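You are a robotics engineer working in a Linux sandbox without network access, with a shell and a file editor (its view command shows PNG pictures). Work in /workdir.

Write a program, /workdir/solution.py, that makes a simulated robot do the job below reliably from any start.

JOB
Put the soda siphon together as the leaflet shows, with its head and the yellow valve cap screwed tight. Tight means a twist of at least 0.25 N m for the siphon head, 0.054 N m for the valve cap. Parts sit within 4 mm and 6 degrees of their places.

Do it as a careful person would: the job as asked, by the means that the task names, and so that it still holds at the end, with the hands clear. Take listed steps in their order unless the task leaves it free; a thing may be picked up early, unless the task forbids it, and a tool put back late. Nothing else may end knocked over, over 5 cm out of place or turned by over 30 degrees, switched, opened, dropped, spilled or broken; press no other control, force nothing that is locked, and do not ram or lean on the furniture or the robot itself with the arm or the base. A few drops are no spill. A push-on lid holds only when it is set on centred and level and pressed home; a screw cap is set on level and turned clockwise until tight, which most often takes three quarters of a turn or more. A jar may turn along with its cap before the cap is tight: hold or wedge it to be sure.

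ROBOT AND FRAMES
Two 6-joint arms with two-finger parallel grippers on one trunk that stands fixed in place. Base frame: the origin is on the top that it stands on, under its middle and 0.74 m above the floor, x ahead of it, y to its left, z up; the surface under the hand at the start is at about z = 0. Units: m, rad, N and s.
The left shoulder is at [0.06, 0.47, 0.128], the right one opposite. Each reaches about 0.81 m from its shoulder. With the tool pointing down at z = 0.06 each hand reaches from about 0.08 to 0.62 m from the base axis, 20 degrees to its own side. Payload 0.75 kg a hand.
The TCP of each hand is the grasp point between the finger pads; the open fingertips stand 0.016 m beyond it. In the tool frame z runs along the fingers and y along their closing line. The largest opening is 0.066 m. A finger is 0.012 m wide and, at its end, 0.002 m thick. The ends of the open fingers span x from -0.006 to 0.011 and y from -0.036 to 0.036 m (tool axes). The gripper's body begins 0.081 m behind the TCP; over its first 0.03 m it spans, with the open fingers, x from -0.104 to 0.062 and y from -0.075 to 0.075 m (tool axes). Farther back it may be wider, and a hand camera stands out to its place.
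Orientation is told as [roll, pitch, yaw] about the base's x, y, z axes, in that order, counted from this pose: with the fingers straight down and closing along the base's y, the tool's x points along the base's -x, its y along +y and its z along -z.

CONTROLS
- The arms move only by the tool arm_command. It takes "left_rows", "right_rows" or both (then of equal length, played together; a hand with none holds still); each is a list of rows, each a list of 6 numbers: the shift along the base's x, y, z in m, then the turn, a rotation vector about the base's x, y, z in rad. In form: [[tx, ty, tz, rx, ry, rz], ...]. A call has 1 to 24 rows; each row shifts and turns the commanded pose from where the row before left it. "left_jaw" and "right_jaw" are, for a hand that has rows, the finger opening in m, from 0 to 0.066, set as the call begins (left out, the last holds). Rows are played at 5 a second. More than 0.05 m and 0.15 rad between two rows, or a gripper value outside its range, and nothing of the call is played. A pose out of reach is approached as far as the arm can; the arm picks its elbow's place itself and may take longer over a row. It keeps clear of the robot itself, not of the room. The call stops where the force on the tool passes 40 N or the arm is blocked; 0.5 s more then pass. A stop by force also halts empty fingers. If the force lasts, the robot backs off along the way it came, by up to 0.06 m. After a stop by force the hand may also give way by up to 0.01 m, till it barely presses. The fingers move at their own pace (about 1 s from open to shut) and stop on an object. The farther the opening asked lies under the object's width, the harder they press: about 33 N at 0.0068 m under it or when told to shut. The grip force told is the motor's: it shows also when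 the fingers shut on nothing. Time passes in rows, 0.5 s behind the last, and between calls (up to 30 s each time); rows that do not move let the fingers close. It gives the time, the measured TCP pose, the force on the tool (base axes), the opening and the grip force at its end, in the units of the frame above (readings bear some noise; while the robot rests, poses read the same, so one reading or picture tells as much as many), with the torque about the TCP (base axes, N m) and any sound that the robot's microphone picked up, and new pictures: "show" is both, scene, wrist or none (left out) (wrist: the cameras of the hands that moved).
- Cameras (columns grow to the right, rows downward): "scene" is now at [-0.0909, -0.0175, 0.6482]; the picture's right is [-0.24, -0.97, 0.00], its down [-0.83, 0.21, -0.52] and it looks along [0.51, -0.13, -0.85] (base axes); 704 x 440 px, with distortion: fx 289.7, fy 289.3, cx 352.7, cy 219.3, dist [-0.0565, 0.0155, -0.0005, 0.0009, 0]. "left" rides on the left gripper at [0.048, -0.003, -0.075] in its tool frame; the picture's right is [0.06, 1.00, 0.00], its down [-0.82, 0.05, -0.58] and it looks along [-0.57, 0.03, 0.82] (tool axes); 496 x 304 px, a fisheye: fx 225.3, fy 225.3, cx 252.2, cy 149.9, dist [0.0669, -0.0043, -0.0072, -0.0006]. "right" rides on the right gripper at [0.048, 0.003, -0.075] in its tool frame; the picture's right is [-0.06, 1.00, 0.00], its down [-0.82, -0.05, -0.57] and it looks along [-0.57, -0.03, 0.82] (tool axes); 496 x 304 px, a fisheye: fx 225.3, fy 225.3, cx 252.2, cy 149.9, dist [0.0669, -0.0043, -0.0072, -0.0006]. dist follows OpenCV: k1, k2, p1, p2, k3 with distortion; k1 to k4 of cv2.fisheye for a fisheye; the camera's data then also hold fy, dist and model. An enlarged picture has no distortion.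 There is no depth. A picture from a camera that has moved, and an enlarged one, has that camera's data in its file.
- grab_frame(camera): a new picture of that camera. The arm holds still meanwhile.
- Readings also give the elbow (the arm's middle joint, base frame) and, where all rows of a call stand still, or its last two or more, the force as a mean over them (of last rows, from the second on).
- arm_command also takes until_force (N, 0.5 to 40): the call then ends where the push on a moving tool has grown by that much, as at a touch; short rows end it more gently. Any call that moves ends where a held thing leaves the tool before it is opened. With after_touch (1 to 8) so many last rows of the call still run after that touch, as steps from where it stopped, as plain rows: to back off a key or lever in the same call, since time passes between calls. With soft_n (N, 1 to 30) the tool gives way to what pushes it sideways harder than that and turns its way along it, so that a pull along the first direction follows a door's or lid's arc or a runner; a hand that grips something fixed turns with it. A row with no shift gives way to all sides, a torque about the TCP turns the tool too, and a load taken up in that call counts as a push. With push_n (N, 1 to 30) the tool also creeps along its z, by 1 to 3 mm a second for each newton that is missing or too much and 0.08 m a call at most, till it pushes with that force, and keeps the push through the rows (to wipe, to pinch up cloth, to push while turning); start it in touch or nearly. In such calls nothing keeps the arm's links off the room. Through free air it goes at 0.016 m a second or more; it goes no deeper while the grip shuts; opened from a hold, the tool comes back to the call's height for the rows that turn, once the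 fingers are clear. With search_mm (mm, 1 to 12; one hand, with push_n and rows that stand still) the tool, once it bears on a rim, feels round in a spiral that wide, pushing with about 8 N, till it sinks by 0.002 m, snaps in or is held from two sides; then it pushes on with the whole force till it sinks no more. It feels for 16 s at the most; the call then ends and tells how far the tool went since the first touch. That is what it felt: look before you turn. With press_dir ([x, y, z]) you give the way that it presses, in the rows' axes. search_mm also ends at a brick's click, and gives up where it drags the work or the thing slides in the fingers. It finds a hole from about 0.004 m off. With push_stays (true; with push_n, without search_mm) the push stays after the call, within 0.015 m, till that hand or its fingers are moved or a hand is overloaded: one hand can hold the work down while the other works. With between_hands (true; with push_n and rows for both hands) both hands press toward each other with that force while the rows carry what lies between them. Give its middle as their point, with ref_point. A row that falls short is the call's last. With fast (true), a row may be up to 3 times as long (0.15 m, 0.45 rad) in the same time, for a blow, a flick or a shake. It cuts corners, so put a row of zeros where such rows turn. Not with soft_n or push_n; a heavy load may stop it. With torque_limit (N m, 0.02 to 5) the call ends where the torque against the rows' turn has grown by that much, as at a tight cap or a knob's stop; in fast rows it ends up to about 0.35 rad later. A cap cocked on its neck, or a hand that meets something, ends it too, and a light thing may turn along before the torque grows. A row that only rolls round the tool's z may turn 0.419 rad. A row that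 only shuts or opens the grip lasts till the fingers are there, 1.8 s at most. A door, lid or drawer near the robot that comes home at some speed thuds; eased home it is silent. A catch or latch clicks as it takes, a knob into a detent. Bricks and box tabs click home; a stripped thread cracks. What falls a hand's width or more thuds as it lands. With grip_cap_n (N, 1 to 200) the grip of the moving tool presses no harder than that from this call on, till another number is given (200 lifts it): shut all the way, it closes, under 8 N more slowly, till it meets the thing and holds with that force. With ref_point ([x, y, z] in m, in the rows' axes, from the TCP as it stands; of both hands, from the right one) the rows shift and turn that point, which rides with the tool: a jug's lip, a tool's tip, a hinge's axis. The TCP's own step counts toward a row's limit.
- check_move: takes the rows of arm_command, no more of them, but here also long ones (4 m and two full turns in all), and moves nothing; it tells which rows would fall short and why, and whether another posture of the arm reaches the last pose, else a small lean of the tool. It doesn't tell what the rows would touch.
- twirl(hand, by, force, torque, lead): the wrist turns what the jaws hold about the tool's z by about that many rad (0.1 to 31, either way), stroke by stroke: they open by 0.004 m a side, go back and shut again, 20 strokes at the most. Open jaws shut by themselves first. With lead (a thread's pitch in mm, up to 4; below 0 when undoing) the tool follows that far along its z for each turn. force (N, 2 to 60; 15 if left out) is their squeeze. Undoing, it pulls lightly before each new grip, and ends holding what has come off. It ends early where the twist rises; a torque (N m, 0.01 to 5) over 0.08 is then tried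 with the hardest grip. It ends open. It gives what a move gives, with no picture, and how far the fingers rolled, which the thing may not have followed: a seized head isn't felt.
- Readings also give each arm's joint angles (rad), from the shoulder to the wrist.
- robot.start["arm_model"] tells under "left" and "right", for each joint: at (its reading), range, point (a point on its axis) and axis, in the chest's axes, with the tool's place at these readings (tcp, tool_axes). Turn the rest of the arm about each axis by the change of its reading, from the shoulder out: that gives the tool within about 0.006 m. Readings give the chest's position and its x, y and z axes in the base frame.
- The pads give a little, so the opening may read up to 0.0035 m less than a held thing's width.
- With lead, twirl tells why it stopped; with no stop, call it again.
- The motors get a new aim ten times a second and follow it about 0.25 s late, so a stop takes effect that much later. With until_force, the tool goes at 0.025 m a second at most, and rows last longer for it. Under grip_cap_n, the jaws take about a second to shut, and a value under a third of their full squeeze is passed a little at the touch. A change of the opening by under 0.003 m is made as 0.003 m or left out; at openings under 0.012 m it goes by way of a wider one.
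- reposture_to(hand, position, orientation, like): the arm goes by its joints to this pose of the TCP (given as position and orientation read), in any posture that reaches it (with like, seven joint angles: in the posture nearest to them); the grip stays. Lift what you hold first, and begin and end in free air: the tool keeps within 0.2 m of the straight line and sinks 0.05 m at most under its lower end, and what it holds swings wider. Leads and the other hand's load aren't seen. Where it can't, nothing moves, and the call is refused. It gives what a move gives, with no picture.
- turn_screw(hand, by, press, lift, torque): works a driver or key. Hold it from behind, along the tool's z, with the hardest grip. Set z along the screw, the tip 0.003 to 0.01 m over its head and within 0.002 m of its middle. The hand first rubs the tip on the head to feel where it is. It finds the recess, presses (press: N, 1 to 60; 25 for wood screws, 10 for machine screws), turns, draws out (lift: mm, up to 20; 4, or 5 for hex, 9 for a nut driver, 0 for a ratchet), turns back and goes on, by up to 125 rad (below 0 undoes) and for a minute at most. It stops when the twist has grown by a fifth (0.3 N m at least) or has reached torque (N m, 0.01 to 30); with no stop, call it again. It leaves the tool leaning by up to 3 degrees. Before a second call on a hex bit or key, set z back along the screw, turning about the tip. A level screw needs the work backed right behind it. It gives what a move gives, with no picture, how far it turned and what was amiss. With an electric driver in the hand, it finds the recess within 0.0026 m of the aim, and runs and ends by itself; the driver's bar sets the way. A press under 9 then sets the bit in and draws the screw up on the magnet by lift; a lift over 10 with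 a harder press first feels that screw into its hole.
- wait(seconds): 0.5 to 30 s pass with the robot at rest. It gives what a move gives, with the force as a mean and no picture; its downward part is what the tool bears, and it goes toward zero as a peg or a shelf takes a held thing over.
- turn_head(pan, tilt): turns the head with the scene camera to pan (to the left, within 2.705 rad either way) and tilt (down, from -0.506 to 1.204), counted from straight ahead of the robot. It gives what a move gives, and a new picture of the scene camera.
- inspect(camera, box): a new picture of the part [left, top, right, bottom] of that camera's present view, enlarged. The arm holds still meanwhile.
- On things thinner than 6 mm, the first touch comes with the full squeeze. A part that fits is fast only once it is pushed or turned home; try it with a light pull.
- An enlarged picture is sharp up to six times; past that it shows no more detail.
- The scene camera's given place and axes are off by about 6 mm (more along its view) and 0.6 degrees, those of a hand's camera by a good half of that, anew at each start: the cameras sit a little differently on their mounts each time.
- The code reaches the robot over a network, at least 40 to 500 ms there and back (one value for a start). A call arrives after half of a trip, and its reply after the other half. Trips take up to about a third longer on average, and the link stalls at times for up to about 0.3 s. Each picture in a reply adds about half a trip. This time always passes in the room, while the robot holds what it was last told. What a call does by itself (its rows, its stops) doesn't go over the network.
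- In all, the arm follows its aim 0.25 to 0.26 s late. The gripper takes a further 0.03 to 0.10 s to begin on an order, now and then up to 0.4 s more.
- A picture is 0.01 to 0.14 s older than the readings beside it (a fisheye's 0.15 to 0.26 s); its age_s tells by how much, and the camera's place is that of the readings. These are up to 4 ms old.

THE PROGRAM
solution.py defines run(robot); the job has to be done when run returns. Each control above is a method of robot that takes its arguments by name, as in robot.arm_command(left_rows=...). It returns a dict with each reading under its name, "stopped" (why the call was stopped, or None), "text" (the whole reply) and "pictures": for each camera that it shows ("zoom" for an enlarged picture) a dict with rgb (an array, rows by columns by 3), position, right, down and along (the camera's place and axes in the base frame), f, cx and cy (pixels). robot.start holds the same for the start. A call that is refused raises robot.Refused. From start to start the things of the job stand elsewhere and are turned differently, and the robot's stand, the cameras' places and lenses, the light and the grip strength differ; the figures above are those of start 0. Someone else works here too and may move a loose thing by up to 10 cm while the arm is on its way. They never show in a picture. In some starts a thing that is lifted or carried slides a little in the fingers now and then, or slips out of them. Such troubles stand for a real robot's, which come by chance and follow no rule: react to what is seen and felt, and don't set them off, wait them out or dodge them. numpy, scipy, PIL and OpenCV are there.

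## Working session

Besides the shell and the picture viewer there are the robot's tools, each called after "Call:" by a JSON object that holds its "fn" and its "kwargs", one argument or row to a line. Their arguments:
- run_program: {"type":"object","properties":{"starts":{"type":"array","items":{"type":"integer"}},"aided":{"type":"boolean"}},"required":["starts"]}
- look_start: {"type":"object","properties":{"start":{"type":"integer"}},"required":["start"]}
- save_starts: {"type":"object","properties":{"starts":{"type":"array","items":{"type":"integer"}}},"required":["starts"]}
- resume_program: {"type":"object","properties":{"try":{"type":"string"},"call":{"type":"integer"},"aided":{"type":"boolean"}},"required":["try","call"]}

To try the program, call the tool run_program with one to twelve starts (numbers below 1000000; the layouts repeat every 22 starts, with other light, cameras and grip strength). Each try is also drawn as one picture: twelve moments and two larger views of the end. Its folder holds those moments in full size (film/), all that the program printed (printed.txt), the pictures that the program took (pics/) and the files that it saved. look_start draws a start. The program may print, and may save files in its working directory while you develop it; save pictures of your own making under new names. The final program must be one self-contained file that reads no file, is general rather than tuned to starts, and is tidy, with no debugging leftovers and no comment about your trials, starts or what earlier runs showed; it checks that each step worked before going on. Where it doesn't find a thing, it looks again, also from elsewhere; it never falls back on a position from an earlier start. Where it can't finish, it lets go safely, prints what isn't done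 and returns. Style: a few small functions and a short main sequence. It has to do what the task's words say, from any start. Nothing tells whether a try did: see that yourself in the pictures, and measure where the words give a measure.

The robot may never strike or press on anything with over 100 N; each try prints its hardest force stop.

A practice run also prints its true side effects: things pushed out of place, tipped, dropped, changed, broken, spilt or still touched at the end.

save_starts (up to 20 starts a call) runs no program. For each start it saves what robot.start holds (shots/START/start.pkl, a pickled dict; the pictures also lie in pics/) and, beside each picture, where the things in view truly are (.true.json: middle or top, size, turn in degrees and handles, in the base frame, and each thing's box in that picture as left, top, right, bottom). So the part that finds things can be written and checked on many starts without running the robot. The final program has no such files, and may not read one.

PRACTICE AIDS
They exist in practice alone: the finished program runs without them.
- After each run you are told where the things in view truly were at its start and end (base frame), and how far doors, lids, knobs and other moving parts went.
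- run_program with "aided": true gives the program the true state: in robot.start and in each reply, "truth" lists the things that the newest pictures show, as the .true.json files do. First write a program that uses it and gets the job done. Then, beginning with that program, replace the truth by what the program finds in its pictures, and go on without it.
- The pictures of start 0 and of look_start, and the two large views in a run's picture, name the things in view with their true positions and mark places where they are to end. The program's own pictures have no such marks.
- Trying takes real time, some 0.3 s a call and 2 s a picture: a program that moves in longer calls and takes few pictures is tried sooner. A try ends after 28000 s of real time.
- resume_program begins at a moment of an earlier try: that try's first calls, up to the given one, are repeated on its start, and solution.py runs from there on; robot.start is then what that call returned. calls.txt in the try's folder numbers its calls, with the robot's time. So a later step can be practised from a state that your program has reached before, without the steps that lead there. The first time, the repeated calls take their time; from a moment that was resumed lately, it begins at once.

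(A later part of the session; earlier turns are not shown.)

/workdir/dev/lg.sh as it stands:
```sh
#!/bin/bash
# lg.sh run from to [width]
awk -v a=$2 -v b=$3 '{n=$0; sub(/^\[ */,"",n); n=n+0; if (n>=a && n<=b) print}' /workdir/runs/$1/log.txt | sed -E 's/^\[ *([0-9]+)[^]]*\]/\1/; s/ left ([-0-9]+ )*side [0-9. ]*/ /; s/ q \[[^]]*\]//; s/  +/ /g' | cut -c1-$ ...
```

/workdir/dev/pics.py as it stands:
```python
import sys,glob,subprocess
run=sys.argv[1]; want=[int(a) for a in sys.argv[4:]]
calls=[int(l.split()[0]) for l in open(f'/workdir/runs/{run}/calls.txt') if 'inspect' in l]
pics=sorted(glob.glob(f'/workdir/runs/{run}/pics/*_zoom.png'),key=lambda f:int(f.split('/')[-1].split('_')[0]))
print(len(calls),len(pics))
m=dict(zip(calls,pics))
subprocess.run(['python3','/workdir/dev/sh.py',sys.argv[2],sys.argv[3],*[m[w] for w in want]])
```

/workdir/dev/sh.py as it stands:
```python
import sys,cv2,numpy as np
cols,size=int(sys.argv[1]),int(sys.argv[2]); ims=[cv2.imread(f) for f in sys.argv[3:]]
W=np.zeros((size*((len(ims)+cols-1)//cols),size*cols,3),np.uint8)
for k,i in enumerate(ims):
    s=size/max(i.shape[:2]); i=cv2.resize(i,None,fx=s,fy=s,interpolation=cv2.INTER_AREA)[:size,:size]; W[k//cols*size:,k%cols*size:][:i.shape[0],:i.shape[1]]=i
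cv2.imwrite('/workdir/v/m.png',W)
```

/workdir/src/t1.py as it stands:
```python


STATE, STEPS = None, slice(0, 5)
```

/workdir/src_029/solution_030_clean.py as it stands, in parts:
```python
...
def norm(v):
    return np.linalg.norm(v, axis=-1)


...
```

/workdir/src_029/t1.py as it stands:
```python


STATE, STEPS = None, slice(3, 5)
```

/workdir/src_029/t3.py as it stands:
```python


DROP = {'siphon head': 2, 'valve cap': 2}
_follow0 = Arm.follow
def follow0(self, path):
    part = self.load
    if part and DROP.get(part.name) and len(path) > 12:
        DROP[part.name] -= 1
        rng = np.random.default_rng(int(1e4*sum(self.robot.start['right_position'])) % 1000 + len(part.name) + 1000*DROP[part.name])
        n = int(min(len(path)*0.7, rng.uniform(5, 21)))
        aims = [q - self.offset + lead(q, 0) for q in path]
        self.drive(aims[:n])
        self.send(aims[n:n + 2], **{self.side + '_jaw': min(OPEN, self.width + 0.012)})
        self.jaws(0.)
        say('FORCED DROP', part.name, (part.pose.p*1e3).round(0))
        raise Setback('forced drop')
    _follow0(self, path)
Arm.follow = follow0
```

Call:
{"fn": "run_program", "kwargs": {
  "starts": [501,601,602,604,605,608,603,614,616,617,621,611]
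}}

```text
start 501: the program ran to its end; ended at 1197 s after 728 calls; force stops 0; side effects: none; picture: runs/031_start501/film.png
truly, at the start (base frame, m): siphon bottle middle [0.175, -0.082, 0.111], turned -68.0 degrees; neck sleeve middle [0.18, 0.2, 0.034], turned -123.0 degrees; sealing ring middle [0.142, 0.141, 0.035], turned -123.0 degrees; riser tube middle [0.105, 0.082, 0.108], turned -123.0 degrees; siphon head middle [0.122, -0.254, 0.036], turned -51.0 degrees; valve cap middle [0.002, -0.32, 0.009], turned -56.0 degrees; leaflet middle [0.317, -0.394, 0.133], turned -87.0 degrees
truly, at the end (base frame, m): siphon bottle middle [0.174, -0.085, 0.111], turned -88.0 degrees; neck sleeve middle [0.174, -0.085, 0.2], turned -47.0 degrees; sealing ring middle [0.174, -0.086, 0.228], turned -62.0 degrees; riser tube middle [0.175, -0.085, 0.147], turned -96.0 degrees; siphon head middle [0.176, -0.085, 0.241], turned 91.0 degrees; valve cap middle [0.174, -0.085, 0.275], turned 51.0 degrees; leaflet middle [0.317, -0.394, 0.133], turned -87.0 degrees; drying block middle [0.142, 0.141, 0.017], turned -123.0 degrees

start 601: the program ran to its end; ended at 1429 s after 858 calls; force stops 0; side effects: none; picture: runs/031_start601/film.png
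truly, at the start (base frame, m): siphon bottle middle [0.121, -0.024, 0.111], turned -115.0 degrees; neck sleeve middle [0.026, 0.245, 0.034], turned -99.0 degrees; sealing ring middle [0.015, 0.176, 0.035], turned -99.0 degrees; riser tube middle [0.004, 0.107, 0.108], turned -99.0 degrees; siphon head middle [0.076, -0.207, 0.036], turned -100.0 degrees; valve cap middle [0.086, -0.272, 0.009], turned -117.0 degrees; leaflet middle [0.395, -0.38, 0.133], turned -76.0 degrees; drying block middle [0.015, 0.176, 0.017], turned -99.0 degrees
truly, at the end (base frame, m): siphon bottle middle [0.129, -0.054, 0.111], turned -123.0 degrees; neck sleeve middle [0.129, -0.054, 0.2], turned -123.0 degrees; sealing ring middle [0.129, -0.053, 0.228], turned -70.0 degrees; siphon head middle [0.128, -0.054, 0.241], turned -87.0 degrees; valve cap middle [0.129, -0.054, 0.275], turned -109.0 degrees; leaflet middle [0.395, -0.38, 0.133], turned -76.0 degrees
Setback: the siphon head is not where it was seen.

start 602: the program ran to its end; ended at 1408 s after 902 calls; force stops 0; side effects: none; picture: runs/031_start602/film.png
truly, at the start (base frame, m): siphon bottle middle [0.122, -0.07, 0.111], turned -63.0 degrees; neck sleeve middle [0.183, 0.194, 0.034], turned -113.0 degrees; sealing ring middle [0.156, 0.13, 0.035], turned -113.0 degrees; riser tube middle [0.128, 0.066, 0.108], turned -113.0 degrees; siphon head middle [0.031, -0.217, 0.036], turned -61.0 degrees; valve cap middle [-0.013, -0.309, 0.009], turned -82.0 degrees; leaflet middle [0.322, -0.354, 0.133], turned -85.0 degrees
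truly, at the end (base frame, m): siphon bottle middle [0.118, -0.065, 0.111], turned -76.0 degrees; neck sleeve middle [0.118, -0.064, 0.2], turned -17.0 degrees; siphon head middle [0.119, -0.067, 0.241], turned 41.0 degrees; valve cap middle [0.118, -0.065, 0.275], turned 115.0 degrees; leaflet middle [0.322, -0.354, 0.133], turned -85.0 degrees; drying block middle [0.156, 0.13, 0.017], turned -114.0 degrees
Setback: the valve cap is not where it was seen.
Setback: the valve cap has to be taken anew.

start 604: the program ran to its end; ended at 1254 s after 724 calls; force stops 0; side effects: none; picture: runs/031_start604/film.png
truly, at the start (base frame, m): siphon bottle middle [0.137, -0.098, 0.111], turned -84.0 degrees; neck sleeve middle [0.142, 0.174, 0.034], turned -82.0 degrees; sealing ring middle [0.152, 0.104, 0.035], turned -82.0 degrees; riser tube middle [0.162, 0.035, 0.108], turned -82.0 degrees; siphon head middle [0.021, -0.239, 0.036], turned -62.0 degrees; valve cap middle [0.199, -0.371, 0.009], turned -101.0 degrees; leaflet middle [0.36, -0.336, 0.133], turned -79.0 degrees
truly, at the end (base frame, m): siphon bottle middle [0.134, -0.096, 0.111], turned -101.0 degrees; neck sleeve middle [0.134, -0.095, 0.2], turned -32.0 degrees; sealing ring middle [0.134, -0.095, 0.228], turned -26.0 degrees; riser tube middle [0.133, -0.095, 0.147], turned -37.0 degrees; siphon head middle [0.133, -0.097, 0.241], turned -47.0 degrees; valve cap middle [0.134, -0.096, 0.275], turned -62.0 degrees; leaflet middle [0.36, -0.336, 0.133], turned -79.0 degrees; drying block middle [0.153, 0.104, 0.017], turned -82.0 degrees

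start 605: the program ran to its end; ended at 1249 s after 730 calls; force stops 0; side effects: none; picture: runs/031_start605/film.png
truly, at the start (base frame, m): siphon bottle middle [0.194, -0.068, 0.111], turned -94.0 degrees; neck sleeve middle [0.075, 0.234, 0.034], turned -88.0 degrees; sealing ring middle [0.077, 0.164, 0.035], turned -88.0 degrees; riser tube middle [0.079, 0.095, 0.108], turned -88.0 degrees; siphon head middle [0.132, -0.255, 0.036], turned -63.0 degrees; valve cap middle [0.015, -0.207, 0.009], turned -67.0 degrees; leaflet middle [0.394, -0.335, 0.133], turned -92.0 degrees
truly, at the end (base frame, m): siphon bottle middle [0.188, -0.069, 0.111], turned -96.0 degrees; neck sleeve middle [0.188, -0.069, 0.2], turned -151.0 degrees; sealing ring middle [0.188, -0.068, 0.228], turned -151.0 degrees; riser tube middle [0.188, -0.068, 0.147], turned 0.0 degrees; siphon head middle [0.187, -0.07, 0.241], turned -43.0 degrees; valve cap middle [0.188, -0.069, 0.275], turned -3.0 degrees; leaflet middle [0.394, -0.335, 0.133], turned -92.0 degrees; drying block middle [0.077, 0.165, 0.017], turned -88.0 degrees

start 608: the program ran to its end; ended at 1338 s after 840 calls; force stops 0; side effects: none; picture: runs/031_start608/film.png
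truly, at the start (base frame, m): siphon bottle middle [0.118, -0.08, 0.111], turned -74.0 degrees; neck sleeve middle [0.213, 0.255, 0.034], turned -120.0 degrees; sealing ring middle [0.178, 0.195, 0.035], turned -120.0 degrees; riser tube middle [0.143, 0.134, 0.108], turned -120.0 degrees; siphon head middle [0.102, -0.209, 0.036], turned -97.0 degrees; valve cap middle [0.126, -0.345, 0.009], turned -55.0 degrees; leaflet middle [0.39, -0.359, 0.133], turned -73.0 degrees; drying block middle [0.178, 0.195, 0.017], turned -120.0 degrees
truly, at the end (base frame, m): siphon bottle middle [0.127, -0.068, 0.111], turned -92.0 degrees; neck sleeve middle [0.128, -0.068, 0.2], turned -29.0 degrees; sealing ring middle [0.128, -0.068, 0.228], turned -47.0 degrees; riser tube middle [0.129, -0.068, 0.147], turned -74.0 degrees; siphon head middle [0.129, -0.067, 0.241], turned 115.0 degrees; valve cap middle [0.127, -0.068, 0.275], turned 64.0 degrees; leaflet middle [0.39, -0.359, 0.133], turned -73.0 degrees; drying block middle [0.179, 0.194, 0.017], turned -120.0 degrees
Setback: the valve cap has to be taken anew.

start 603: the program ran to its end; ended at 1240 s after 749 calls; force stops 0; side effects: none; picture: runs/031_start603/film.png
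truly, at the start (base frame, m): siphon bottle middle [0.165, -0.108, 0.111], turned -108.0 degrees; neck sleeve middle [0.248, 0.162, 0.034], turned -102.0 degrees; sealing ring middle [0.233, 0.093, 0.035], turned -102.0 degrees; riser tube middle [0.218, 0.025, 0.108], turned -102.0 degrees; siphon head middle [0.138, -0.254, 0.036], turned -87.0 degrees; valve cap middle [0.073, -0.32, 0.009], turned -97.0 degrees; leaflet middle [0.389, -0.307, 0.133], turned -91.0 degrees
truly, at the end (base frame, m): siphon bottle middle [0.159, -0.112, 0.111], turned -129.0 degrees; neck sleeve middle [0.159, -0.111, 0.2], turned -58.0 degrees; siphon head middle [0.158, -0.111, 0.241], turned -132.0 degrees; valve cap middle [0.159, -0.112, 0.275], turned 50.0 degrees; leaflet middle [0.389, -0.307, 0.133], turned -91.0 degrees; drying block middle [0.233, 0.093, 0.017], turned -102.0 degrees

start 614: the program ran to its end; ended at 1439 s after 774 calls; force stops 0; side effects: none; picture: runs/031_start614/film.png
truly, at the start (base frame, m): siphon bottle middle [0.173, -0.117, 0.111], turned -77.0 degrees; neck sleeve middle [0.176, 0.264, 0.034], turned -57.0 degrees; sealing ring middle [0.215, 0.205, 0.035], turned -57.0 degrees; riser tube middle [0.253, 0.146, 0.108], turned -57.0 degrees; siphon head middle [0.152, -0.244, 0.036], turned -80.0 degrees; valve cap middle [0.007, -0.28, 0.009], turned -57.0 degrees; leaflet middle [0.364, -0.376, 0.133], turned -91.0 degrees; drying block middle [0.215, 0.205, 0.017], turned -57.0 degrees
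truly, at the end (base frame, m): siphon bottle middle [0.156, -0.091, 0.111], turned -86.0 degrees; neck sleeve middle [0.157, -0.092, 0.2], turned -148.0 degrees; sealing ring middle [0.157, -0.091, 0.228], turned -155.0 degrees; riser tube middle [0.157, -0.091, 0.147], turned -19.0 degrees; siphon head middle [0.155, -0.092, 0.241], turned -50.0 degrees; valve cap middle [0.156, -0.091, 0.275], turned 43.0 degrees; leaflet middle [0.364, -0.376, 0.133], turned -91.0 degrees; drying block middle [0.214, 0.205, 0.017], turned -57.0 degrees
Setback: the valve cap is not where it was seen.

start 616: the program ran to its end; ended at 1297 s after 709 calls; force stops 0; side effects: none; picture: runs/031_start616/film.png
truly, at the start (base frame, m): siphon bottle middle [0.185, -0.083, 0.111], turned -69.0 degrees; neck sleeve middle [0.155, 0.218, 0.034], turned -103.0 degrees; sealing ring middle [0.139, 0.149, 0.035], turned -103.0 degrees; riser tube middle [0.123, 0.081, 0.108], turned -103.0 degrees; siphon head middle [0.176, -0.263, 0.036], turned -95.0 degrees; valve cap middle [0.053, -0.272, 0.009], turned -116.0 degrees; leaflet middle [0.414, -0.355, 0.133], turned -83.0 degrees
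truly, at the end (base frame, m): siphon bottle middle [0.184, -0.085, 0.111], turned -67.0 degrees; neck sleeve middle [0.184, -0.085, 0.2], turned -7.0 degrees; sealing ring middle [0.183, -0.085, 0.228], turned -14.0 degrees; riser tube middle [0.183, -0.085, 0.147], turned -35.0 degrees; siphon head middle [0.183, -0.086, 0.241], turned -39.0 degrees; valve cap middle [0.184, -0.085, 0.275], turned -14.0 degrees; leaflet middle [0.414, -0.355, 0.133], turned -83.0 degrees; drying block middle [0.139, 0.15, 0.017], turned -103.0 degrees

start 617: the program ran to its end; ended at 1214 s after 695 calls; force stops 0; side effects: none; picture: runs/031_start617/film.png
truly, at the start (base frame, m): siphon bottle middle [0.185, -0.062, 0.111], turned -73.0 degrees; neck sleeve middle [0.275, 0.202, 0.034], turned -108.0 degrees; sealing ring middle [0.253, 0.136, 0.035], turned -108.0 degrees; riser tube middle [0.231, 0.069, 0.108], turned -108.0 degrees; siphon head middle [0.033, -0.127, 0.036], turned -62.0 degrees; valve cap middle [0.144, -0.235, 0.009], turned -66.0 degrees; drying block middle [0.253, 0.136, 0.017], turned -108.0 degrees; leaflet middle [0.374, -0.405, 0.133], turned -70.0 degrees
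truly, at the end (base frame, m): siphon bottle middle [0.184, -0.059, 0.111], turned -85.0 degrees; neck sleeve middle [0.185, -0.059, 0.2], turned -26.0 degrees; sealing ring middle [0.185, -0.06, 0.228], turned -32.0 degrees; riser tube middle [0.185, -0.059, 0.147], turned -77.0 degrees; siphon head middle [0.183, -0.059, 0.241], turned -67.0 degrees; valve cap middle [0.184, -0.059, 0.275], turned 55.0 degrees; leaflet middle [0.374, -0.405, 0.133], turned -70.0 degrees; drying block middle [0.253, 0.136, 0.017], turned -108.0 degrees

start 621: the program ran to its end; ended at 1190 s after 702 calls; force stops 0; side effects: none; picture: runs/031_start621/film.png
truly, at the start (base frame, m): siphon bottle middle [0.198, -0.095, 0.111], turned -124.0 degrees; neck sleeve middle [0.135, 0.242, 0.034], turned -94.0 degrees; sealing ring middle [0.13, 0.172, 0.035], turned -94.0 degrees; riser tube middle [0.126, 0.102, 0.108], turned -94.0 degrees; siphon head middle [0.027, -0.153, 0.036], turned -83.0 degrees; valve cap middle [0.185, -0.261, 0.009], turned -126.0 degrees; leaflet middle [0.41, -0.347, 0.133], turned -86.0 degrees
truly, at the end (base frame, m): siphon bottle middle [0.194, -0.093, 0.111], turned -131.0 degrees; siphon head middle [0.193, -0.094, 0.241], turned -50.0 degrees; valve cap middle [0.194, -0.093, 0.275], turned -30.0 degrees; leaflet middle [0.41, -0.347, 0.133], turned -86.0 degrees; drying block middle [0.131, 0.172, 0.017], turned -94.0 degrees

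start 611: the program ran to its end; ended at 1709 s after 827 calls; force stops 0; side effects: none; picture: runs/031_start611/film.png
truly, at the start (base frame, m): siphon bottle middle [0.175, -0.082, 0.111], turned -68.0 degrees; neck sleeve middle [0.18, 0.2, 0.034], turned -123.0 degrees; sealing ring middle [0.142, 0.141, 0.035], turned -123.0 degrees; riser tube middle [0.105, 0.082, 0.108], turned -123.0 degrees; siphon head middle [0.122, -0.254, 0.036], turned -51.0 degrees; valve cap middle [0.002, -0.32, 0.009], turned -56.0 degrees; leaflet middle [0.317, -0.394, 0.133], turned -87.0 degrees
truly, at the end (base frame, m): siphon bottle middle [0.172, -0.084, 0.111], turned -83.0 degrees; neck sleeve middle [0.172, -0.085, 0.199], turned -24.0 degrees; sealing ring middle [0.173, -0.084, 0.228], turned -30.0 degrees; riser tube middle [0.172, -0.085, 0.147], turned -53.0 degrees; siphon head middle [0.172, -0.083, 0.241], turned 169.0 degrees; valve cap middle [0.172, -0.084, 0.275], turned 38.0 degrees; leaflet middle [0.317, -0.394, 0.133], turned -87.0 degrees; drying block middle [0.142, 0.141, 0.017], turned -123.0 degrees
Setback: the right arm was stopped (it fell short or its load slipped).
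Setback: the siphon head is not where it was seen.
```

```bash
cd /workdir; cat > dev/sum.sh <<'E'
#!/bin/bash
# sum.sh RUNPREFIX : pulls, seated errors, setbacks
for r in /workdir/runs/$1_*; do echo "== $(basename $r) AFRESH $(grep -c AFRESH $r/log.txt) ODDS $(grep -c ODDS $r/log.txt) | $(grep -E '\] seated' $r/log.txt | python3 -c "
import sys,re,numpy as np
for l in sys.stdin:
    v=[float(x) for x in re.findall(r'-?\d+\.?\d*(?:e-?\d+)?',l.split('seated')[1])]
    print('%.1f/%.0f'%(np.linalg.norm(np.multiply(v[:3],[1,1,1.4])),np.degrees(np.linalg.norm(v[3:]))),end=' ')")"
grep -E "pull q6|SETBACK|Traceback|!!" $r/log.txt | grep -v "torque grew" | sed -E 's/^\[ *([0-9]+)[^]]*\]/ \1/; s/0\./\./g; s/,//g; s/pull q6 [-.0-9]+//' | cut -c1-170; done
E
chmod +x dev/sum.sh; dev/sum.sh 031
```

```text
== 031_start501 AFRESH 0 ODDS 0 | 1.0/1 1.6/1 1.1/1 0.8/0 0.3/0 
 536  [.1 .43 .43 .43 .49 .44 .46 .41] True
 714  [-.09 .09 .08 .1 .06 .11 .09 .1 .09 .09 .12 .1 .11 .11 .08 .08 .12 .08 .13 .12 .14 .17 .16] True
== 031_start601 AFRESH 4 ODDS 0 | 0.6/0 0.5/0 0.2/1 0.6/1 0.2/0 
 353 SETBACK the siphon head is not where it was seen
 635  [.05 .11 .15 .26 .33 .36 .45 .52 .56] True
 812  [-.1 .09 .11 .08 .12 .08 .09 .13 .07 .09 .07 .11 .14 .05 .06 .09 .13 .11 .1 .06 .17] False
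 845  [.04 .1 .07 .13 .08 .08 .1 .11 .09 .11 .05 .07 .12 .11 .12 .11 .1 .12 .11 .12 .05 .18 .14 .14] True
== 031_start602 AFRESH 4 ODDS 0 | 0.6/1 1.4/0 0.6/1 1.0/0 0.4/1 
 588  [.23 .39 .43 .46 .5 .46] True
 616 SETBACK the valve cap is not where it was seen
 692 SETBACK the valve cap has to be taken anew
 888  [.07 .09 .06 .1 .07 .07 .08 .11 .07 .07 .12 .08 .04 .07 .07 .09 .13 .11 .13 .11 .13 .16 .12 .17] True
== 031_start603 AFRESH 0 ODDS 0 | 0.4/1 0.2/0 0.9/1 0.6/1 0.7/1 
 558  [.15 .23 .38 .17 .15 .22 .23 .2 .21 .2 .3 .47 .54 .52] True
 736  [.0 .09 .12 .11 .13 .06 .19 .21] True
== 031_start604 AFRESH 0 ODDS 0 | 0.6/0 1.1/0 1.4/2 0.7/0 1.5/1 
 554  [.22 .37 .43 .4 .48 .49 .46] True
 710  [.05 .12 .12 .09 .12 .11 .17 .16 .16] True
== 031_start605 AFRESH 0 ODDS 0 | 0.7/0 1.4/0 0.6/1 0.9/0 0.2/0 
 538  [.16 .27 .4 .53 .59] True
 716  [-.03 .08 .11 .1 .09 .07 .12 .07 .07 .13 .14 .16 .06 .13 .11 .11 .11 .1 .12 .08 .21 .22] True
== 031_start608 AFRESH 1 ODDS 1 | 0.9/0 1.6/0 1.7/1 0.7/0 0.6/0 
 595  [.13 .44 .47 .58] True
 663 SETBACK the valve cap has to be taken anew
 826  [-.06 .07 .11 .15 .1 .12 .1 .15 .15 .19] True
== 031_start611 AFRESH 3 ODDS 1 | 1.0/0 0.9/0 1.7/1 0.6/0 0.2/0 
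 397 SETBACK the right arm was stopped (it fell short or its load slipped)
 401 SETBACK the siphon head is not where it was seen
 646  [.14 .26 .29 .35 .39 .44 .43 .49 .51] True
 814  [-.04 .09 .11 .15 .08 .08 .16 .16 .21] True
== 031_start614 AFRESH 3 ODDS 0 | 0.8/1 0.9/0 0.6/2 1.0/1 0.7/1 
 583  [.01 .22 .21 .39 .43 .36 .48 .54 .62] True
 610 SETBACK the valve cap is not where it was seen
 760  [.05 .06 .16 .17 .12] True
== 031_start616 AFRESH 0 ODDS 0 | 0.9/0 0.6/0 0.8/1 1.0/0 0.7/1 
 538  [.05 .3 .53 .64] True
 695  [.03 .13 .19 .17] True
== 031_start617 AFRESH 0 ODDS 0 | 0.5/0 0.1/0 0.4/1 1.1/1 0.6/1 
 513  [.11 .33 .38 .47 .57] True
 681  [.04 .12 .08 .16 .09 .14 .13 .18] True
== 031_start621 AFRESH 0 ODDS 0 | 0.6/0 0.9/0 0.6/1 0.9/0 0.4/0 
 527  [.12 .21 .26 .26 .22 .3 .47 .53 .54] True
 689  [.02 .13 .18 .19] True
```

```bash
cd /workdir && dev/lg.sh 031_start611 394 425 230 | cut -c1-230; cp -r src src_031; ./build.sh src/e_job.py && cp solution.py src_031/solution_clean.py; sed -i "s/^DROP = .*/DROP = {'neck sleeve': 1, 'sealing ring': 1, 'riser tube': 1}/" src/t3.py; printf "\n\nSTATE, STEPS = None, slice(0, 3)\n" > src/t1.py; ./build.sh src/e_job.py src/t1.py src/t3.py src/debug.py
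```

```text
394 right glide by [ 0. 0. 15.] err [-0.4 -0.1 -0.8] [0.1 0. 0.2] F [-1.1, 1.4, -1.8] w 0.0493
396 see r.hea 68/360 d0.1/8 | [ -52.9 -171.8 49.8] tilt [-0. 0.1] off[-0.8 0. 0.1 1.6 3. 0.6]
397 right move by [ 52. 172. 251.] to [165. -83. 292.] err [ 1.5 -190.4 -206.7] [ 5.6 -4.3 -149.8] w 0.0423
397 SETBACK the right arm was stopped (it fell short or its load slipped)
399 see r.hea 12/353 d2.5/3, r.hea 12/353 d2.5/3 | [ 0.9 -189.9 94.1] tilt [-2.2 -4.7] off[-0.8 0. 0.1 1.6 3. 0.6]
401 see AFRESH, r.hea 37/277 d26.0/14, r.hea 37/277 d26.0/14 | [ 1.5 -189.2 94.9] tilt [-2.2 -4.8] off[-0.8 0. 0.1 1.6 3. 0.6]
401 SETBACK the siphon head is not where it was seen
411 right glide by [ 0. 0. 56.] err [ 0.2 -0.2 -0.5] [ 0.1 -0.4 -0. ] F [1.2, 1.2, -2.8] w 0.0423
413 right move by [ 52. -178. 188.] to [ 220. -450. 330.] err [ 1.7 2.3 -1.4] [-0. 0.6 0.3] w 0.0423
415 right move by [-122. 208. -242.] to [ 100. -240. 87.] err [ 0.2 -3. -0.2] [-0.6 0.5 -0. ] w 0.0423
424 right glide by [ -0.2 3. -65.8] err [ 0.6 -0.5 31. ] [ 0.5 0.1 -0.4] F [-0.1, -1.7, -0.9] w 0.042
425 right jaws 0.061 {} -> 0.0612 0.1
1511 solution.py
1691 solution.py
```

Call:
{"fn": "run_program", "kwargs": {
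  "starts": [700,701,702,703,704,705]
}}

```text
start 700: the program ran to its end; ended at 1889 s after 862 calls; force stops 0; side effects: none; picture: runs/032_start700/film.png
truly, at the start (base frame, m): siphon bottle middle [0.172, -0.06, 0.111], turned -90.0 degrees; neck sleeve middle [0.241, 0.256, 0.034], turned -84.0 degrees; sealing ring middle [0.249, 0.186, 0.035], turned -84.0 degrees; riser tube middle [0.256, 0.116, 0.108], turned -84.0 degrees; siphon head middle [0.078, -0.185, 0.036], turned -80.0 degrees; valve cap middle [0.155, -0.383, 0.009], turned -83.0 degrees; leaflet middle [0.359, -0.438, 0.133], turned -104.0 degrees; drying block middle [0.249, 0.186, 0.017], turned -84.0 degrees
truly, at the end (base frame, m): siphon bottle middle [0.172, -0.06, 0.111], turned -90.0 degrees; neck sleeve middle [0.172, -0.06, 0.2], turned 90.0 degrees; sealing ring middle [0.255, 0.185, 0.04], turned -78.0 degrees; riser tube middle [0.256, 0.116, 0.108], turned -84.0 degrees; siphon head middle [0.078, -0.185, 0.036], turned -80.0 degrees; valve cap middle [0.155, -0.383, 0.009], turned -83.0 degrees; leaflet middle [0.359, -0.438, 0.133], turned -104.0 degrees; drying block middle [0.249, 0.186, 0.017], turned -84.0 degrees
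Setback: forced drop.
Setback: forced drop.
Setback: the sealing ring is not where it was seen.
Setback: the sealing ring is not where it was seen.
Setback: the sealing ring is nowhere to be seen.
Setback: the sealing ring is not where it was seen.
Setback: the sealing ring is not where it was seen.
Setback: the sealing ring is not where it was seen.
Setback: the sealing ring is not where it was seen.
Setback: the sealing ring is not where it was seen.
Setback: the sealing ring is not where it was seen.
Not fitted: sealing ring, riser tube, siphon head, valve cap

start 701: the program ran to its end; ended at 1364 s after 664 calls; force stops 0; side effects: none; picture: runs/032_start701/film.png
truly, at the start (base frame, m): siphon bottle middle [0.164, -0.066, 0.111], turned -103.0 degrees; neck sleeve middle [0.205, 0.242, 0.034], turned -75.0 degrees; sealing ring middle [0.224, 0.174, 0.035], turned -75.0 degrees; riser tube middle [0.242, 0.107, 0.108], turned -75.0 degrees; siphon head middle [0.194, -0.217, 0.036], turned -32.0 degrees; valve cap middle [0.105, -0.276, 0.009], turned -91.0 degrees; leaflet middle [0.4, -0.414, 0.133], turned -102.0 degrees; drying block middle [0.224, 0.174, 0.017], turned -75.0 degrees
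truly, at the end (base frame, m): siphon bottle middle [0.164, -0.066, 0.111], turned -103.0 degrees; neck sleeve middle [0.164, -0.066, 0.2], turned 47.0 degrees; sealing ring middle [0.165, -0.066, 0.228], turned 122.0 degrees; riser tube middle [0.165, -0.067, 0.147], turned -118.0 degrees; siphon head middle [0.194, -0.217, 0.036], turned -32.0 degrees; valve cap middle [0.105, -0.276, 0.009], turned -91.0 degrees; leaflet middle [0.4, -0.414, 0.133], turned -102.0 degrees; drying block middle [0.224, 0.174, 0.017], turned -75.0 degrees
Setback: forced drop.
Setback: forced drop.
Setback: forced drop.
Setback: the riser tube has to be taken anew.

start 702: the program ran to its end; ended at 1030 s after 567 calls; force stops 0; side effects: none; picture: runs/032_start702/film.png
truly, at the start (base frame, m): siphon bottle middle [0.173, -0.117, 0.111], turned -77.0 degrees; neck sleeve middle [0.176, 0.264, 0.034], turned -57.0 degrees; sealing ring middle [0.215, 0.205, 0.035], turned -57.0 degrees; riser tube middle [0.253, 0.146, 0.108], turned -57.0 degrees; siphon head middle [0.152, -0.244, 0.036], turned -80.0 degrees; valve cap middle [0.007, -0.28, 0.009], turned -57.0 degrees; leaflet middle [0.364, -0.376, 0.133], turned -91.0 degrees; drying block middle [0.215, 0.205, 0.017], turned -57.0 degrees
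truly, at the end (base frame, m): siphon bottle middle [0.173, -0.117, 0.111], turned -77.0 degrees; neck sleeve middle [0.172, -0.117, 0.2], turned 103.0 degrees; sealing ring middle [0.172, -0.117, 0.228], turned -150.0 degrees; riser tube middle [0.172, -0.118, 0.147], turned 2.0 degrees; siphon head middle [0.152, -0.244, 0.036], turned -80.0 degrees; valve cap middle [0.007, -0.28, 0.009], turned -57.0 degrees; leaflet middle [0.364, -0.376, 0.133], turned -91.0 degrees; drying block middle [0.214, 0.205, 0.017], turned -57.0 degrees
Setback: forced drop.
Setback: forced drop.
Setback: forced drop.

start 703: the program ran to its end; ended at 1011 s after 619 calls; force stops 0; side effects: none; picture: runs/032_start703/film.png
truly, at the start (base frame, m): siphon bottle middle [0.134, 0.002, 0.111], turned -110.0 degrees; neck sleeve middle [0.076, 0.261, 0.034], turned -61.0 degrees; sealing ring middle [0.109, 0.199, 0.035], turned -61.0 degrees; riser tube middle [0.143, 0.138, 0.108], turned -61.0 degrees; siphon head middle [0.088, -0.197, 0.036], turned -41.0 degrees; valve cap middle [0.011, -0.287, 0.009], turned -129.0 degrees; drying block middle [0.109, 0.199, 0.017], turned -61.0 degrees; leaflet middle [0.401, -0.361, 0.133], turned -87.0 degrees
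truly, at the end (base frame, m): siphon bottle middle [0.134, 0.002, 0.111], turned -110.0 degrees; neck sleeve middle [0.133, 0.002, 0.2], turned 99.0 degrees; sealing ring middle [0.133, 0.002, 0.228], turned 34.0 degrees; riser tube middle [0.133, 0.002, 0.147], turned -84.0 degrees; siphon head middle [0.088, -0.197, 0.036], turned -41.0 degrees; valve cap middle [0.011, -0.287, 0.009], turned -129.0 degrees; leaflet middle [0.401, -0.361, 0.133], turned -87.0 degrees; drying block middle [0.11, 0.199, 0.017], turned -62.0 degrees
Setback: forced drop.
Setback: forced drop.
Setback: the sealing ring has to be taken anew.
Setback: forced drop.

start 704: the program ran to its end; ended at 873 s after 554 calls; force stops 0; side effects: none; picture: runs/032_start704/film.png
truly, at the start (base frame, m): siphon bottle middle [0.185, -0.083, 0.111], turned -69.0 degrees; neck sleeve middle [0.155, 0.218, 0.034], turned -103.0 degrees; sealing ring middle [0.139, 0.149, 0.035], turned -103.0 degrees; riser tube middle [0.123, 0.081, 0.108], turned -103.0 degrees; siphon head middle [0.176, -0.263, 0.036], turned -95.0 degrees; valve cap middle [0.053, -0.272, 0.009], turned -116.0 degrees; leaflet middle [0.414, -0.355, 0.133], turned -83.0 degrees
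truly, at the end (base frame, m): siphon bottle middle [0.185, -0.083, 0.111], turned -69.0 degrees; neck sleeve middle [0.184, -0.082, 0.2], turned -9.0 degrees; sealing ring middle [0.185, -0.082, 0.228], turned -47.0 degrees; riser tube middle [0.185, -0.082, 0.147], turned -66.0 degrees; siphon head middle [0.176, -0.263, 0.036], turned -95.0 degrees; valve cap middle [0.053, -0.272, 0.009], turned -116.0 degrees; leaflet middle [0.414, -0.355, 0.133], turned -83.0 degrees; drying block middle [0.139, 0.15, 0.017], turned -103.0 degrees
Setback: forced drop.
Setback: forced drop.
Setback: the sealing ring is not where it was seen.
Setback: forced drop.

start 705: the program ran to its end; ended at 806 s after 554 calls; force stops 0; side effects: none; picture: runs/032_start705/film.png
truly, at the start (base frame, m): siphon bottle middle [0.185, -0.062, 0.111], turned -73.0 degrees; neck sleeve middle [0.275, 0.202, 0.034], turned -108.0 degrees; sealing ring middle [0.253, 0.136, 0.035], turned -108.0 degrees; riser tube middle [0.231, 0.069, 0.108], turned -108.0 degrees; siphon head middle [0.033, -0.127, 0.036], turned -62.0 degrees; valve cap middle [0.144, -0.235, 0.009], turned -66.0 degrees; drying block middle [0.253, 0.136, 0.017], turned -108.0 degrees; leaflet middle [0.374, -0.405, 0.133], turned -70.0 degrees
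truly, at the end (base frame, m): siphon bottle middle [0.185, -0.062, 0.111], turned -73.0 degrees; neck sleeve middle [0.186, -0.062, 0.2], turned 77.0 degrees; sealing ring middle [0.185, -0.062, 0.228], turned 13.0 degrees; riser tube middle [0.184, -0.062, 0.147], turned -91.0 degrees; siphon head middle [0.033, -0.127, 0.036], turned -62.0 degrees; valve cap middle [0.144, -0.235, 0.009], turned -66.0 degrees; leaflet middle [0.374, -0.405, 0.133], turned -70.0 degrees; drying block middle [0.253, 0.136, 0.017], turned -108.0 degrees
Setback: forced drop.
Setback: forced drop.
Setback: forced drop.
```

```bash
cd /workdir; grep -nE "FORCED|SETBACK|locate|grip " runs/032_start700/log.txt | sed -E 's/^[0-9]+:\[ *([0-9]+)[^]]*\]/\1/' | cut -c1-260 | sed -n 1,60p
```

```text
17   locate s.bot 87/261 d3.1/15 (array([176., -53., 111.]), -90) None
24   locate s.tub 8/184 d2.2/15, s.tub 8/149 d6.3/15, s.tub 25/262 d1.4/15, s.tub 24/243 d1.7/15, s.tub 5/265 d4.3/15, s.tub 88/159 d0.5/15 (array([260., 123., 108.]), -90) None
28   locate s.hea 13/363 d1.5/15, s.hea 15/352 d1.2/15, s.hea 11/449 d2.3/15, s.hea 10/460 d3.1/15, s.hea 90/410 d3.2/15, s.hea 52/391 d3.5/15 (array([  83., -180.,   36.]), -80) None
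30   locate s.sle 90/196 d1.8/15 (array([244., 262.,  34.]), -90) None
32   locate s.rin 91/164 d0.6/15 (array([251., 193.,  35.]), -90) None
34   locate s.cap 96/73 d1.8/15 (array([ 159., -378.,    9.]), -90) None
34 grip neck sleeve l0@0.6 up [0. 0. 1.]
78 FORCED DROP neck sleeve [343. 313. 118.]
78 SETBACK forced drop
102   locate s.sle 13/233 d1.9/15, s.sle 15/217 d2.0/15, s.sle 15/270 d3.0/15, s.sle 14/266 d4.2/15, s.sle 13/65 d5.5/15, s.sle 37/193 d5.1/15, s.sle 9/251 d4.4/15, s.sle 25/226 d5.8/15, s.sle 25/248 d2.4/15, s.sle 7/319 d1.3/15, s.sle 9/248 d0.7/15, s.sle 8/2
106 grip neck sleeve l2@1.2 up [-1.   0.   0.1]
201 grip sealing ring l3@0.5 up [0. 0. 1.]
239 FORCED DROP sealing ring [263. 193.  76.]
239 SETBACK forced drop
270   locate s.rin 49/164 d6.8/15, s.rin 8/189 d2.1/15, s.rin 5/200 d6.0/15, s.rin 7/191 d0.9/15, s.rin 9/186 d1.7/15, s.rin 8/204 d2.5/15, s.rin 10/157 d1.7/15, s.rin 9/182 d1.6/15, s.rin 9/179 d2.8/15, s.rin 7/174 d3.9/15, s.rin 48/178 d0.9/15, s.rin 28/202 
289   locate l.rin 40/178 d0.5/15, l.rin 8/140 d4.7/15, l.rin 5/141 d5.4/15, l.rin 7/138 d4.4/15, l.rin 2/167 d9.5/15, l.rin 5/140 d4.5/15, l.rin 13/139 d3.2/15, l.rin 4/140 d1.3/15, l.rin 7/149 d3.4/15, l.rin 5/176 d2.8/15, l.rin 38/193 d1.9/15, l.rin 30/209 
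293 grip sealing ring l15@-1.2 up [-1.  0.  0.]
300 SETBACK the sealing ring is not where it was seen
333   locate s.rin 47/161 d5.3/15, s.rin 9/191 d1.3/15, s.rin 9/203 d1.0/15, s.rin 12/198 d5.0/15, s.rin 6/194 d2.3/15, s.rin 10/195 d1.3/15, s.rin 9/155 d3.0/15, s.rin 6/185 d2.4/15, s.rin 6/188 d1.6/15, s.rin 15/185 d2.1/15, s.rin 49/177 d3.3/15, s.rin 27/19
352   locate l.rin 40/167 d8.4/15, l.rin 6/138 d2.5/15, l.rin 5/138 d4.5/15, l.rin 9/163 d0.8/15, l.rin 8/140 d1.1/15, l.rin 9/135 d1.5/15, l.rin 8/144 d1.4/15, l.rin 7/135 d11.1/15, l.rin 4/120 d1.0/15, l.rin 43/194 d0.7/15, l.rin 30/217 d3.4/15, l.rin 13/170
356 grip sealing ring l7@1.2 up [-1.  0.  0.]
363 SETBACK the sealing ring is not where it was seen
396   locate s.rin 48/160 d7.5/15, s.rin 6/196 d0.8/15, s.rin 8/194 d1.0/15, s.rin 10/189 d1.7/15, s.rin 8/187 d1.7/15, s.rin 16/197 d0.7/15, s.rin 8/156 d2.6/15, s.rin 6/193 d3.8/15, s.rin 8/182 d2.6/15, s.rin 12/253 d2.9/15, s.rin 49/172 d2.5/15, s.rin 27/20
418   locate l.rin 34/173 d9.9/15, l.rin 3/151 d1.1/15, l.rin 4/139 d3.5/15, l.rin 4/110 d1.0/15, l.rin 5/138 d1.5/15, l.rin 14/138 d3.1/15, l.rin 5/180 d5.3/15, l.rin 3/161 d3.2/15, l.rin 4/141 d5.7/15, l.rin 41/199 d7.3/15, l.rin 27/220 d8.8/15, l.rin 16/168
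434   locate l.rin 2/150 d1.0/15, l.rin 5/165 d1.8/15, l.rin 6/155 d2.3/15, l.rin 5/151 d2.9/15, l.rin 5/155 d2.5/15, l.rin 4/122 d4.1/15, l.rin 7/175 d4.4/15, l.rin 26/87 d1.4/15, l.rin 5/165 d1.5/15, l.rin 4/154 d2.6/15, l.rin 7/185 d2.1/15, l.rin 4/161 d0.8
460   locate l.rin 40/168 d1.1/15, l.rin 4/155 d4.1/15, l.rin 4/164 d3.3/15, l.rin 6/62 d3.9/15, l.rin 6/137 d1.2/15, l.rin 36/194 d5.1/15, l.rin 22/207 d2.4/15, l.rin 10/180 d6.2/15, l.rin 8/175 d17.6/15, l.rin 2/18 d2.2/15, l.rin 3/60 d0.6/15, l.rin 0/56 d3.
477   locate r.rin 8/97 d2.6/15, r.rin 18/125 d3.5/15, r.rin 6/128 d2.9/15, r.rin 33/41 d6.6/15, r.rin 9/129 d1.1/15, r.rin 9/118 d1.9/15, r.rin 22/148 d2.6/15, r.rin 17/137 d2.9/15, r.rin 17/136 d7.7/15, r.rin 6/151 d2.2/15, r.rin 21/133 d2.3/15, r.rin 27/146
502   locate r.rin 12/109 d1.2/15, r.rin 31/89 d5.3/15, r.rin 6/167 d1.2/15, r.rin 12/108 d2.9/15, r.rin 7/148 d1.6/15, r.rin 7/122 d0.7/15, r.rin 4/158 d1.5/15, r.rin 6/97 d6.1/15, r.rin 10/89 d0.8/15, r.rin 11/50 d2.1/15, r.rin 13/108 d3.9/15, r.rin 14/115 d
521   locate r.rin 4/142 d1.4/15, r.rin 6/147 d2.7/15, r.rin 5/145 d0.7/15, r.rin 6/170 d4.2/15, r.rin 10/173 d8.3/15, r.rin 22/157 d4.5/15, r.rin 18/178 d3.7/15, r.rin 16/135 d5.5/15, r.rin 9/145 d1.4/15, r.rin 9/75 d1.5/15, r.rin 15/160 d1.4/15, r.rin 9/92 d
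523 SETBACK the sealing ring is nowhere to be seen
554   locate s.rin 50/158 d7.0/15, s.rin 6/188 d9.2/15, s.rin 4/204 d1.1/15, s.rin 7/188 d1.1/15, s.rin 6/187 d2.2/15, s.rin 10/191 d0.8/15, s.rin 8/161 d2.6/15, s.rin 5/176 d2.2/15, s.rin 12/179 d3.6/15, s.rin 10/254 d2.1/15, s.rin 49/177 d3.3/15, s.rin 26/19
578   locate l.rin 35/179 d9.7/15, l.rin 8/165 d0.4/15, l.rin 6/135 d1.5/15, l.rin 5/109 d1.1/15, l.rin 14/142 d1.9/15, l.rin 5/134 d1.4/15, l.rin 5/57 d2.6/15, l.rin 4/171 d4.8/15, l.rin 10/173 d2.8/15, l.rin 26/213 d8.4/15, l.rin 38/201 d2.7/15, l.rin 58/36 
582 grip sealing ring l3@1.6 up [-1.  0.  0.]
588 SETBACK the sealing ring is not where it was seen
620   locate s.rin 49/158 d7.4/15, s.rin 8/194 d1.2/15, s.rin 6/213 d1.0/15, s.rin 10/198 d0.9/15, s.rin 6/179 d0.5/15, s.rin 11/191 d0.4/15, s.rin 8/162 d2.4/15, s.rin 9/193 d1.3/15, s.rin 12/181 d2.5/15, s.rin 10/251 d2.6/15, s.rin 51/172 d2.3/15, s.rin 28/1
622 grip sealing ring l2@0.5 up [0. 0. 1.]
629 SETBACK the sealing ring is not where it was seen
662   locate s.rin 47/158 d5.5/15, s.rin 6/205 d0.9/15, s.rin 8/192 d5.3/15, s.rin 8/197 d2.4/15, s.rin 7/197 d0.4/15, s.rin 9/194 d0.3/15, s.rin 9/152 d0.6/15, s.rin 6/181 d2.1/15, s.rin 8/184 d2.1/15, s.rin 10/251 d2.0/15, s.rin 48/177 d2.7/15, s.rin 28/193 
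683   locate l.rin 37/172 d4.0/15, l.rin 8/163 d1.8/15, l.rin 8/117 d0.6/15, l.rin 7/132 d4.0/15, l.rin 3/133 d2.6/15, l.rin 10/142 d4.5/15, l.rin 3/146 d0.7/15, l.rin 36/209 d9.5/15, l.rin 23/220 d13.4/15, l.rin 59/31 d0.9/15, l.rin 8/170 d2.2/15, l.rin 13/16
687 grip sealing ring l3@-1.2 up [-1.  0.  0.]
694 SETBACK the sealing ring is not where it was seen
727   locate s.rin 48/158 d7.3/15, s.rin 7/188 d0.4/15, s.rin 7/201 d1.1/15, s.rin 6/148 d2.2/15, s.rin 8/176 d1.4/15, s.rin 11/190 d0.6/15, s.rin 11/157 d2.5/15, s.rin 10/181 d1.9/15, s.rin 7/177 d1.0/15, s.rin 8/181 d2.1/15, s.rin 50/173 d2.8/15, s.rin 28/18
742   locate l.rin 38/167 d3.8/15, l.rin 2/128 d1.1/15, l.rin 9/162 d0.7/15, l.rin 7/139 d4.3/15, l.rin 7/132 d3.6/15, l.rin 12/140 d1.7/15, l.rin 13/40 d2.9/15, l.rin 4/184 d4.9/15, l.rin 37/206 d5.7/15, l.rin 26/217 d11.2/15, l.rin 65/34 d2.1/15, l.rin 5/135
746 grip sealing ring l18@1.2 up [-1. -0.  0.]
753 SETBACK the sealing ring is not where it was seen
786   locate s.rin 49/159 d7.2/15, s.rin 5/203 d1.7/15, s.rin 7/199 d1.4/15, s.rin 9/189 d1.9/15, s.rin 9/185 d2.1/15, s.rin 13/197 d1.7/15, s.rin 11/155 d1.2/15, s.rin 7/188 d0.8/15, s.rin 8/182 d2.2/15, s.rin 4/177 d0.7/15, s.rin 50/174 d3.0/15, s.rin 27/202
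788 grip sealing ring l2@0.5 up [0. 0. 1.]
795 SETBACK the sealing ring is not where it was seen
828   locate s.rin 49/159 d6.2/15, s.rin 5/202 d6.0/15, s.rin 8/196 d1.3/15, s.rin 8/183 d1.2/15, s.rin 7/189 d0.9/15, s.rin 11/204 d0.3/15, s.rin 12/154 d1.2/15, s.rin 6/173 d10.3/15, s.rin 7/185 d2.4/15, s.rin 7/182 d2.9/15, s.rin 48/177 d1.5/15, s.rin 27/19
848   locate l.rin 33/177 d11.2/15, l.rin 3/166 d4.3/15, l.rin 6/133 d3.2/15, l.rin 5/140 d1.6/15, l.rin 6/135 d1.2/15, l.rin 10/142 d1.4/15, l.rin 4/88 d3.8/15, l.rin 28/213 d3.5/15, l.rin 34/195 d6.8/15, l.rin 14/165 d5.9/15, l.rin 3/140 d3.9/15, l.rin 12/12
852 grip sealing ring l8@1.2 up [-1.  0.  0.]
859 SETBACK the sealing ring is not where it was seen
```

View /workdir/runs/032_start700/film.png

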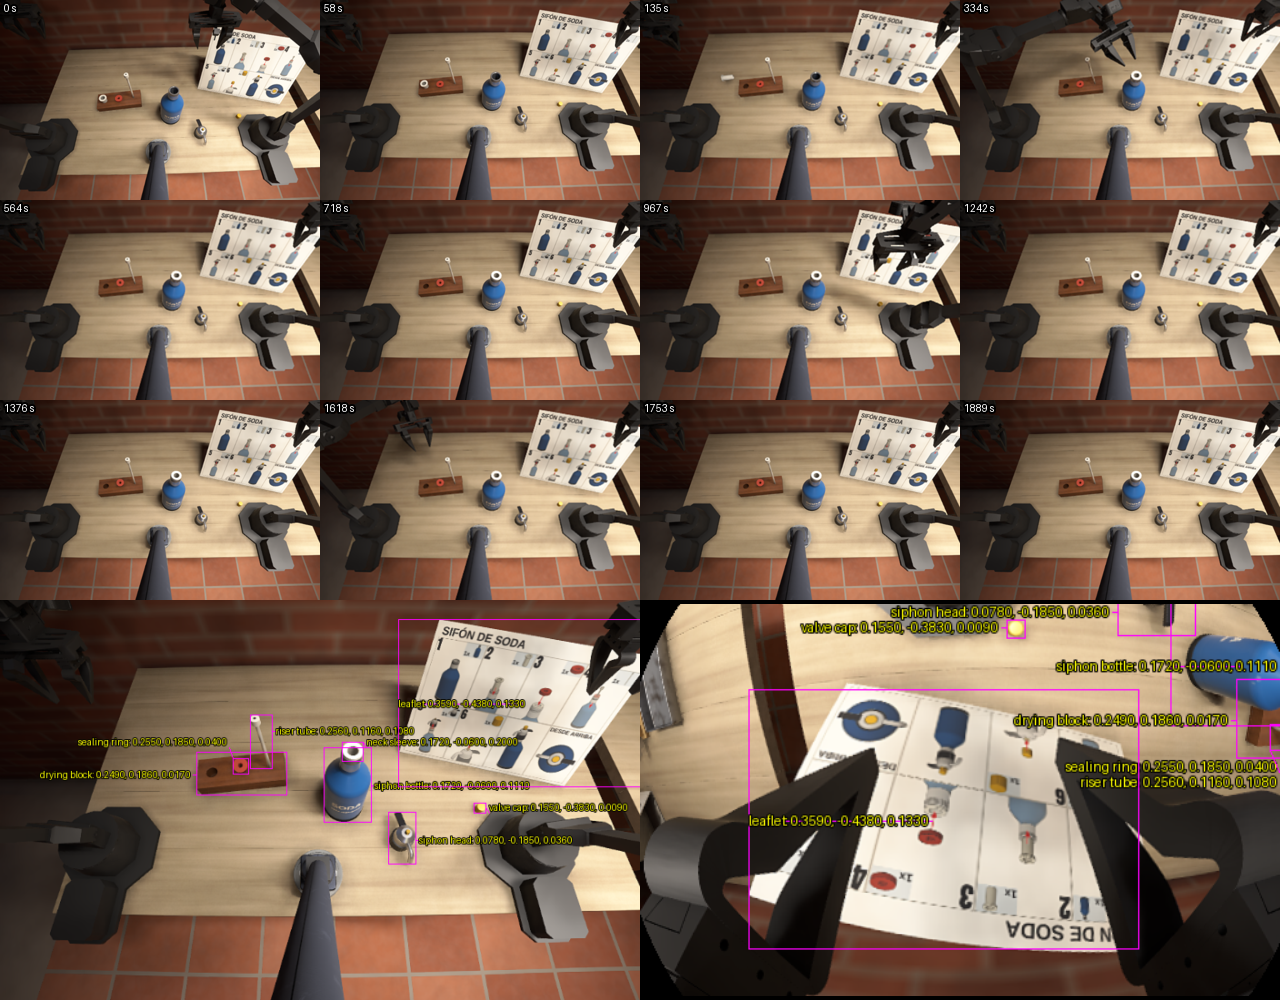

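```bash
cd /workdir && ls runs/032_start700/ | grep -E "^o(24[0-9]|25[0-9]|26[0-9]|27[0-9]|28[0-9]|29[0-9]|300|62[0-9])_.*ring" | tr '\n' ' '; dev/lg.sh 032_start700 239 250 260 | grep -E "see|SET"; dev/lg.sh 032_start700 620 630 260 | grep -E "see|SET"; grep -E "^\[289" runs/032_start700/log.txt | tr ',' '\n' | awk '$2+0>35' | tr '\n' ' ' | cut -c1-900
```

```text
o250_scene_ring.jpg o251_scene_ring.jpg o252_scene_ring.jpg o253_scene_ring.jpg o254_scene_ring.jpg o255_scene_ring.jpg o256_scene_ring.jpg o257_scene_ring.jpg o258_scene_ring.jpg o259_scene_ring.jpg o261_scene_ring.jpg o262_scene_ring.jpg o263_scene_ring.jpg o264_scene_ring.jpg o265_scene_ring.jpg o266_scene_ring.jpg o267_scene_ring.jpg o268_scene_ring.jpg o269_scene_ring.jpg o270_scene_ring.jpg o275_left_ring.jpg o276_left_ring.jpg o277_left_ring.jpg o278_left_ring.jpg o279_left_ring.jpg o280_left_ring.jpg o281_left_ring.jpg o282_left_ring.jpg o283_left_ring.jpg o284_left_ring.jpg o286_left_ring.jpg o287_left_ring.jpg o288_left_ring.jpg o289_left_ring.jpg o298_left_ring.jpg o300_left_ring.jpg o620_scene_ring.jpg o627_left_ring.jpg o629_left_ring.jpg 239 SETBACK forced drop
244 see AFRESH, s.sle 66/112 d0.3/28, s.bot 84/188 d1.0/6 | [ 0.6 -1. 199.5] tilt [0. 0.1]
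246 see AFRESH, s.tub 85/174 d2.1/27 | [ 82.7 176.2 108. ] tilt [ 0. -0.]
248 see AFRESH, s.hea 91/357 d0.8/28 | [ -91.7 -126.5 35.5] tilt [-0. -0.]
622 see AFRESH, s.cap 96/87 d1.5/28 | [ -15.1 -324.6 9. ] tilt [ 0. -0.]
627 see l.rin 12/182 d13.4/28, l.rin 12/182 d13.4/28 | [ 78.8 244. 41. ] tilt [ 0. -0.1] off[ 0.8 -2.1 0.1 -0.4 0.3 -1.2]
629 see AFRESH, l.rin 15/198 d19.5/28, l.rin 15/198 d19.5/28 | [ 78.8 244. 41. ] tilt [-0. 0.] off[ 0.8 -2.1 0.1 -0.4 0.3 -1.2]
629 SETBACK the sealing ring is not where it was seen
[289  481s  642w 168c]   locate l.rin 40/178 d0.5/15  l.rin 38/193 d1.9/15  l.rin 61/80 d5.6/15  l.rin 63/82 d4.4/15 
```

```bash
cd /workdir && python3 dev/pics.py 032_start700 4 390 32 250 275 627; cp v/m.png v/m1.png; python3 dev/sh.py 4 390 runs/032_start700/o{250_scene,275_left,289_left,627_left}_ring.jpg; python3 -c "
import cv2,numpy as np
cv2.imwrite('v/m.png',np.vstack([cv2.imread('v/m1.png'),cv2.imread('v/m.png')]))"
```

```text
476 476
```

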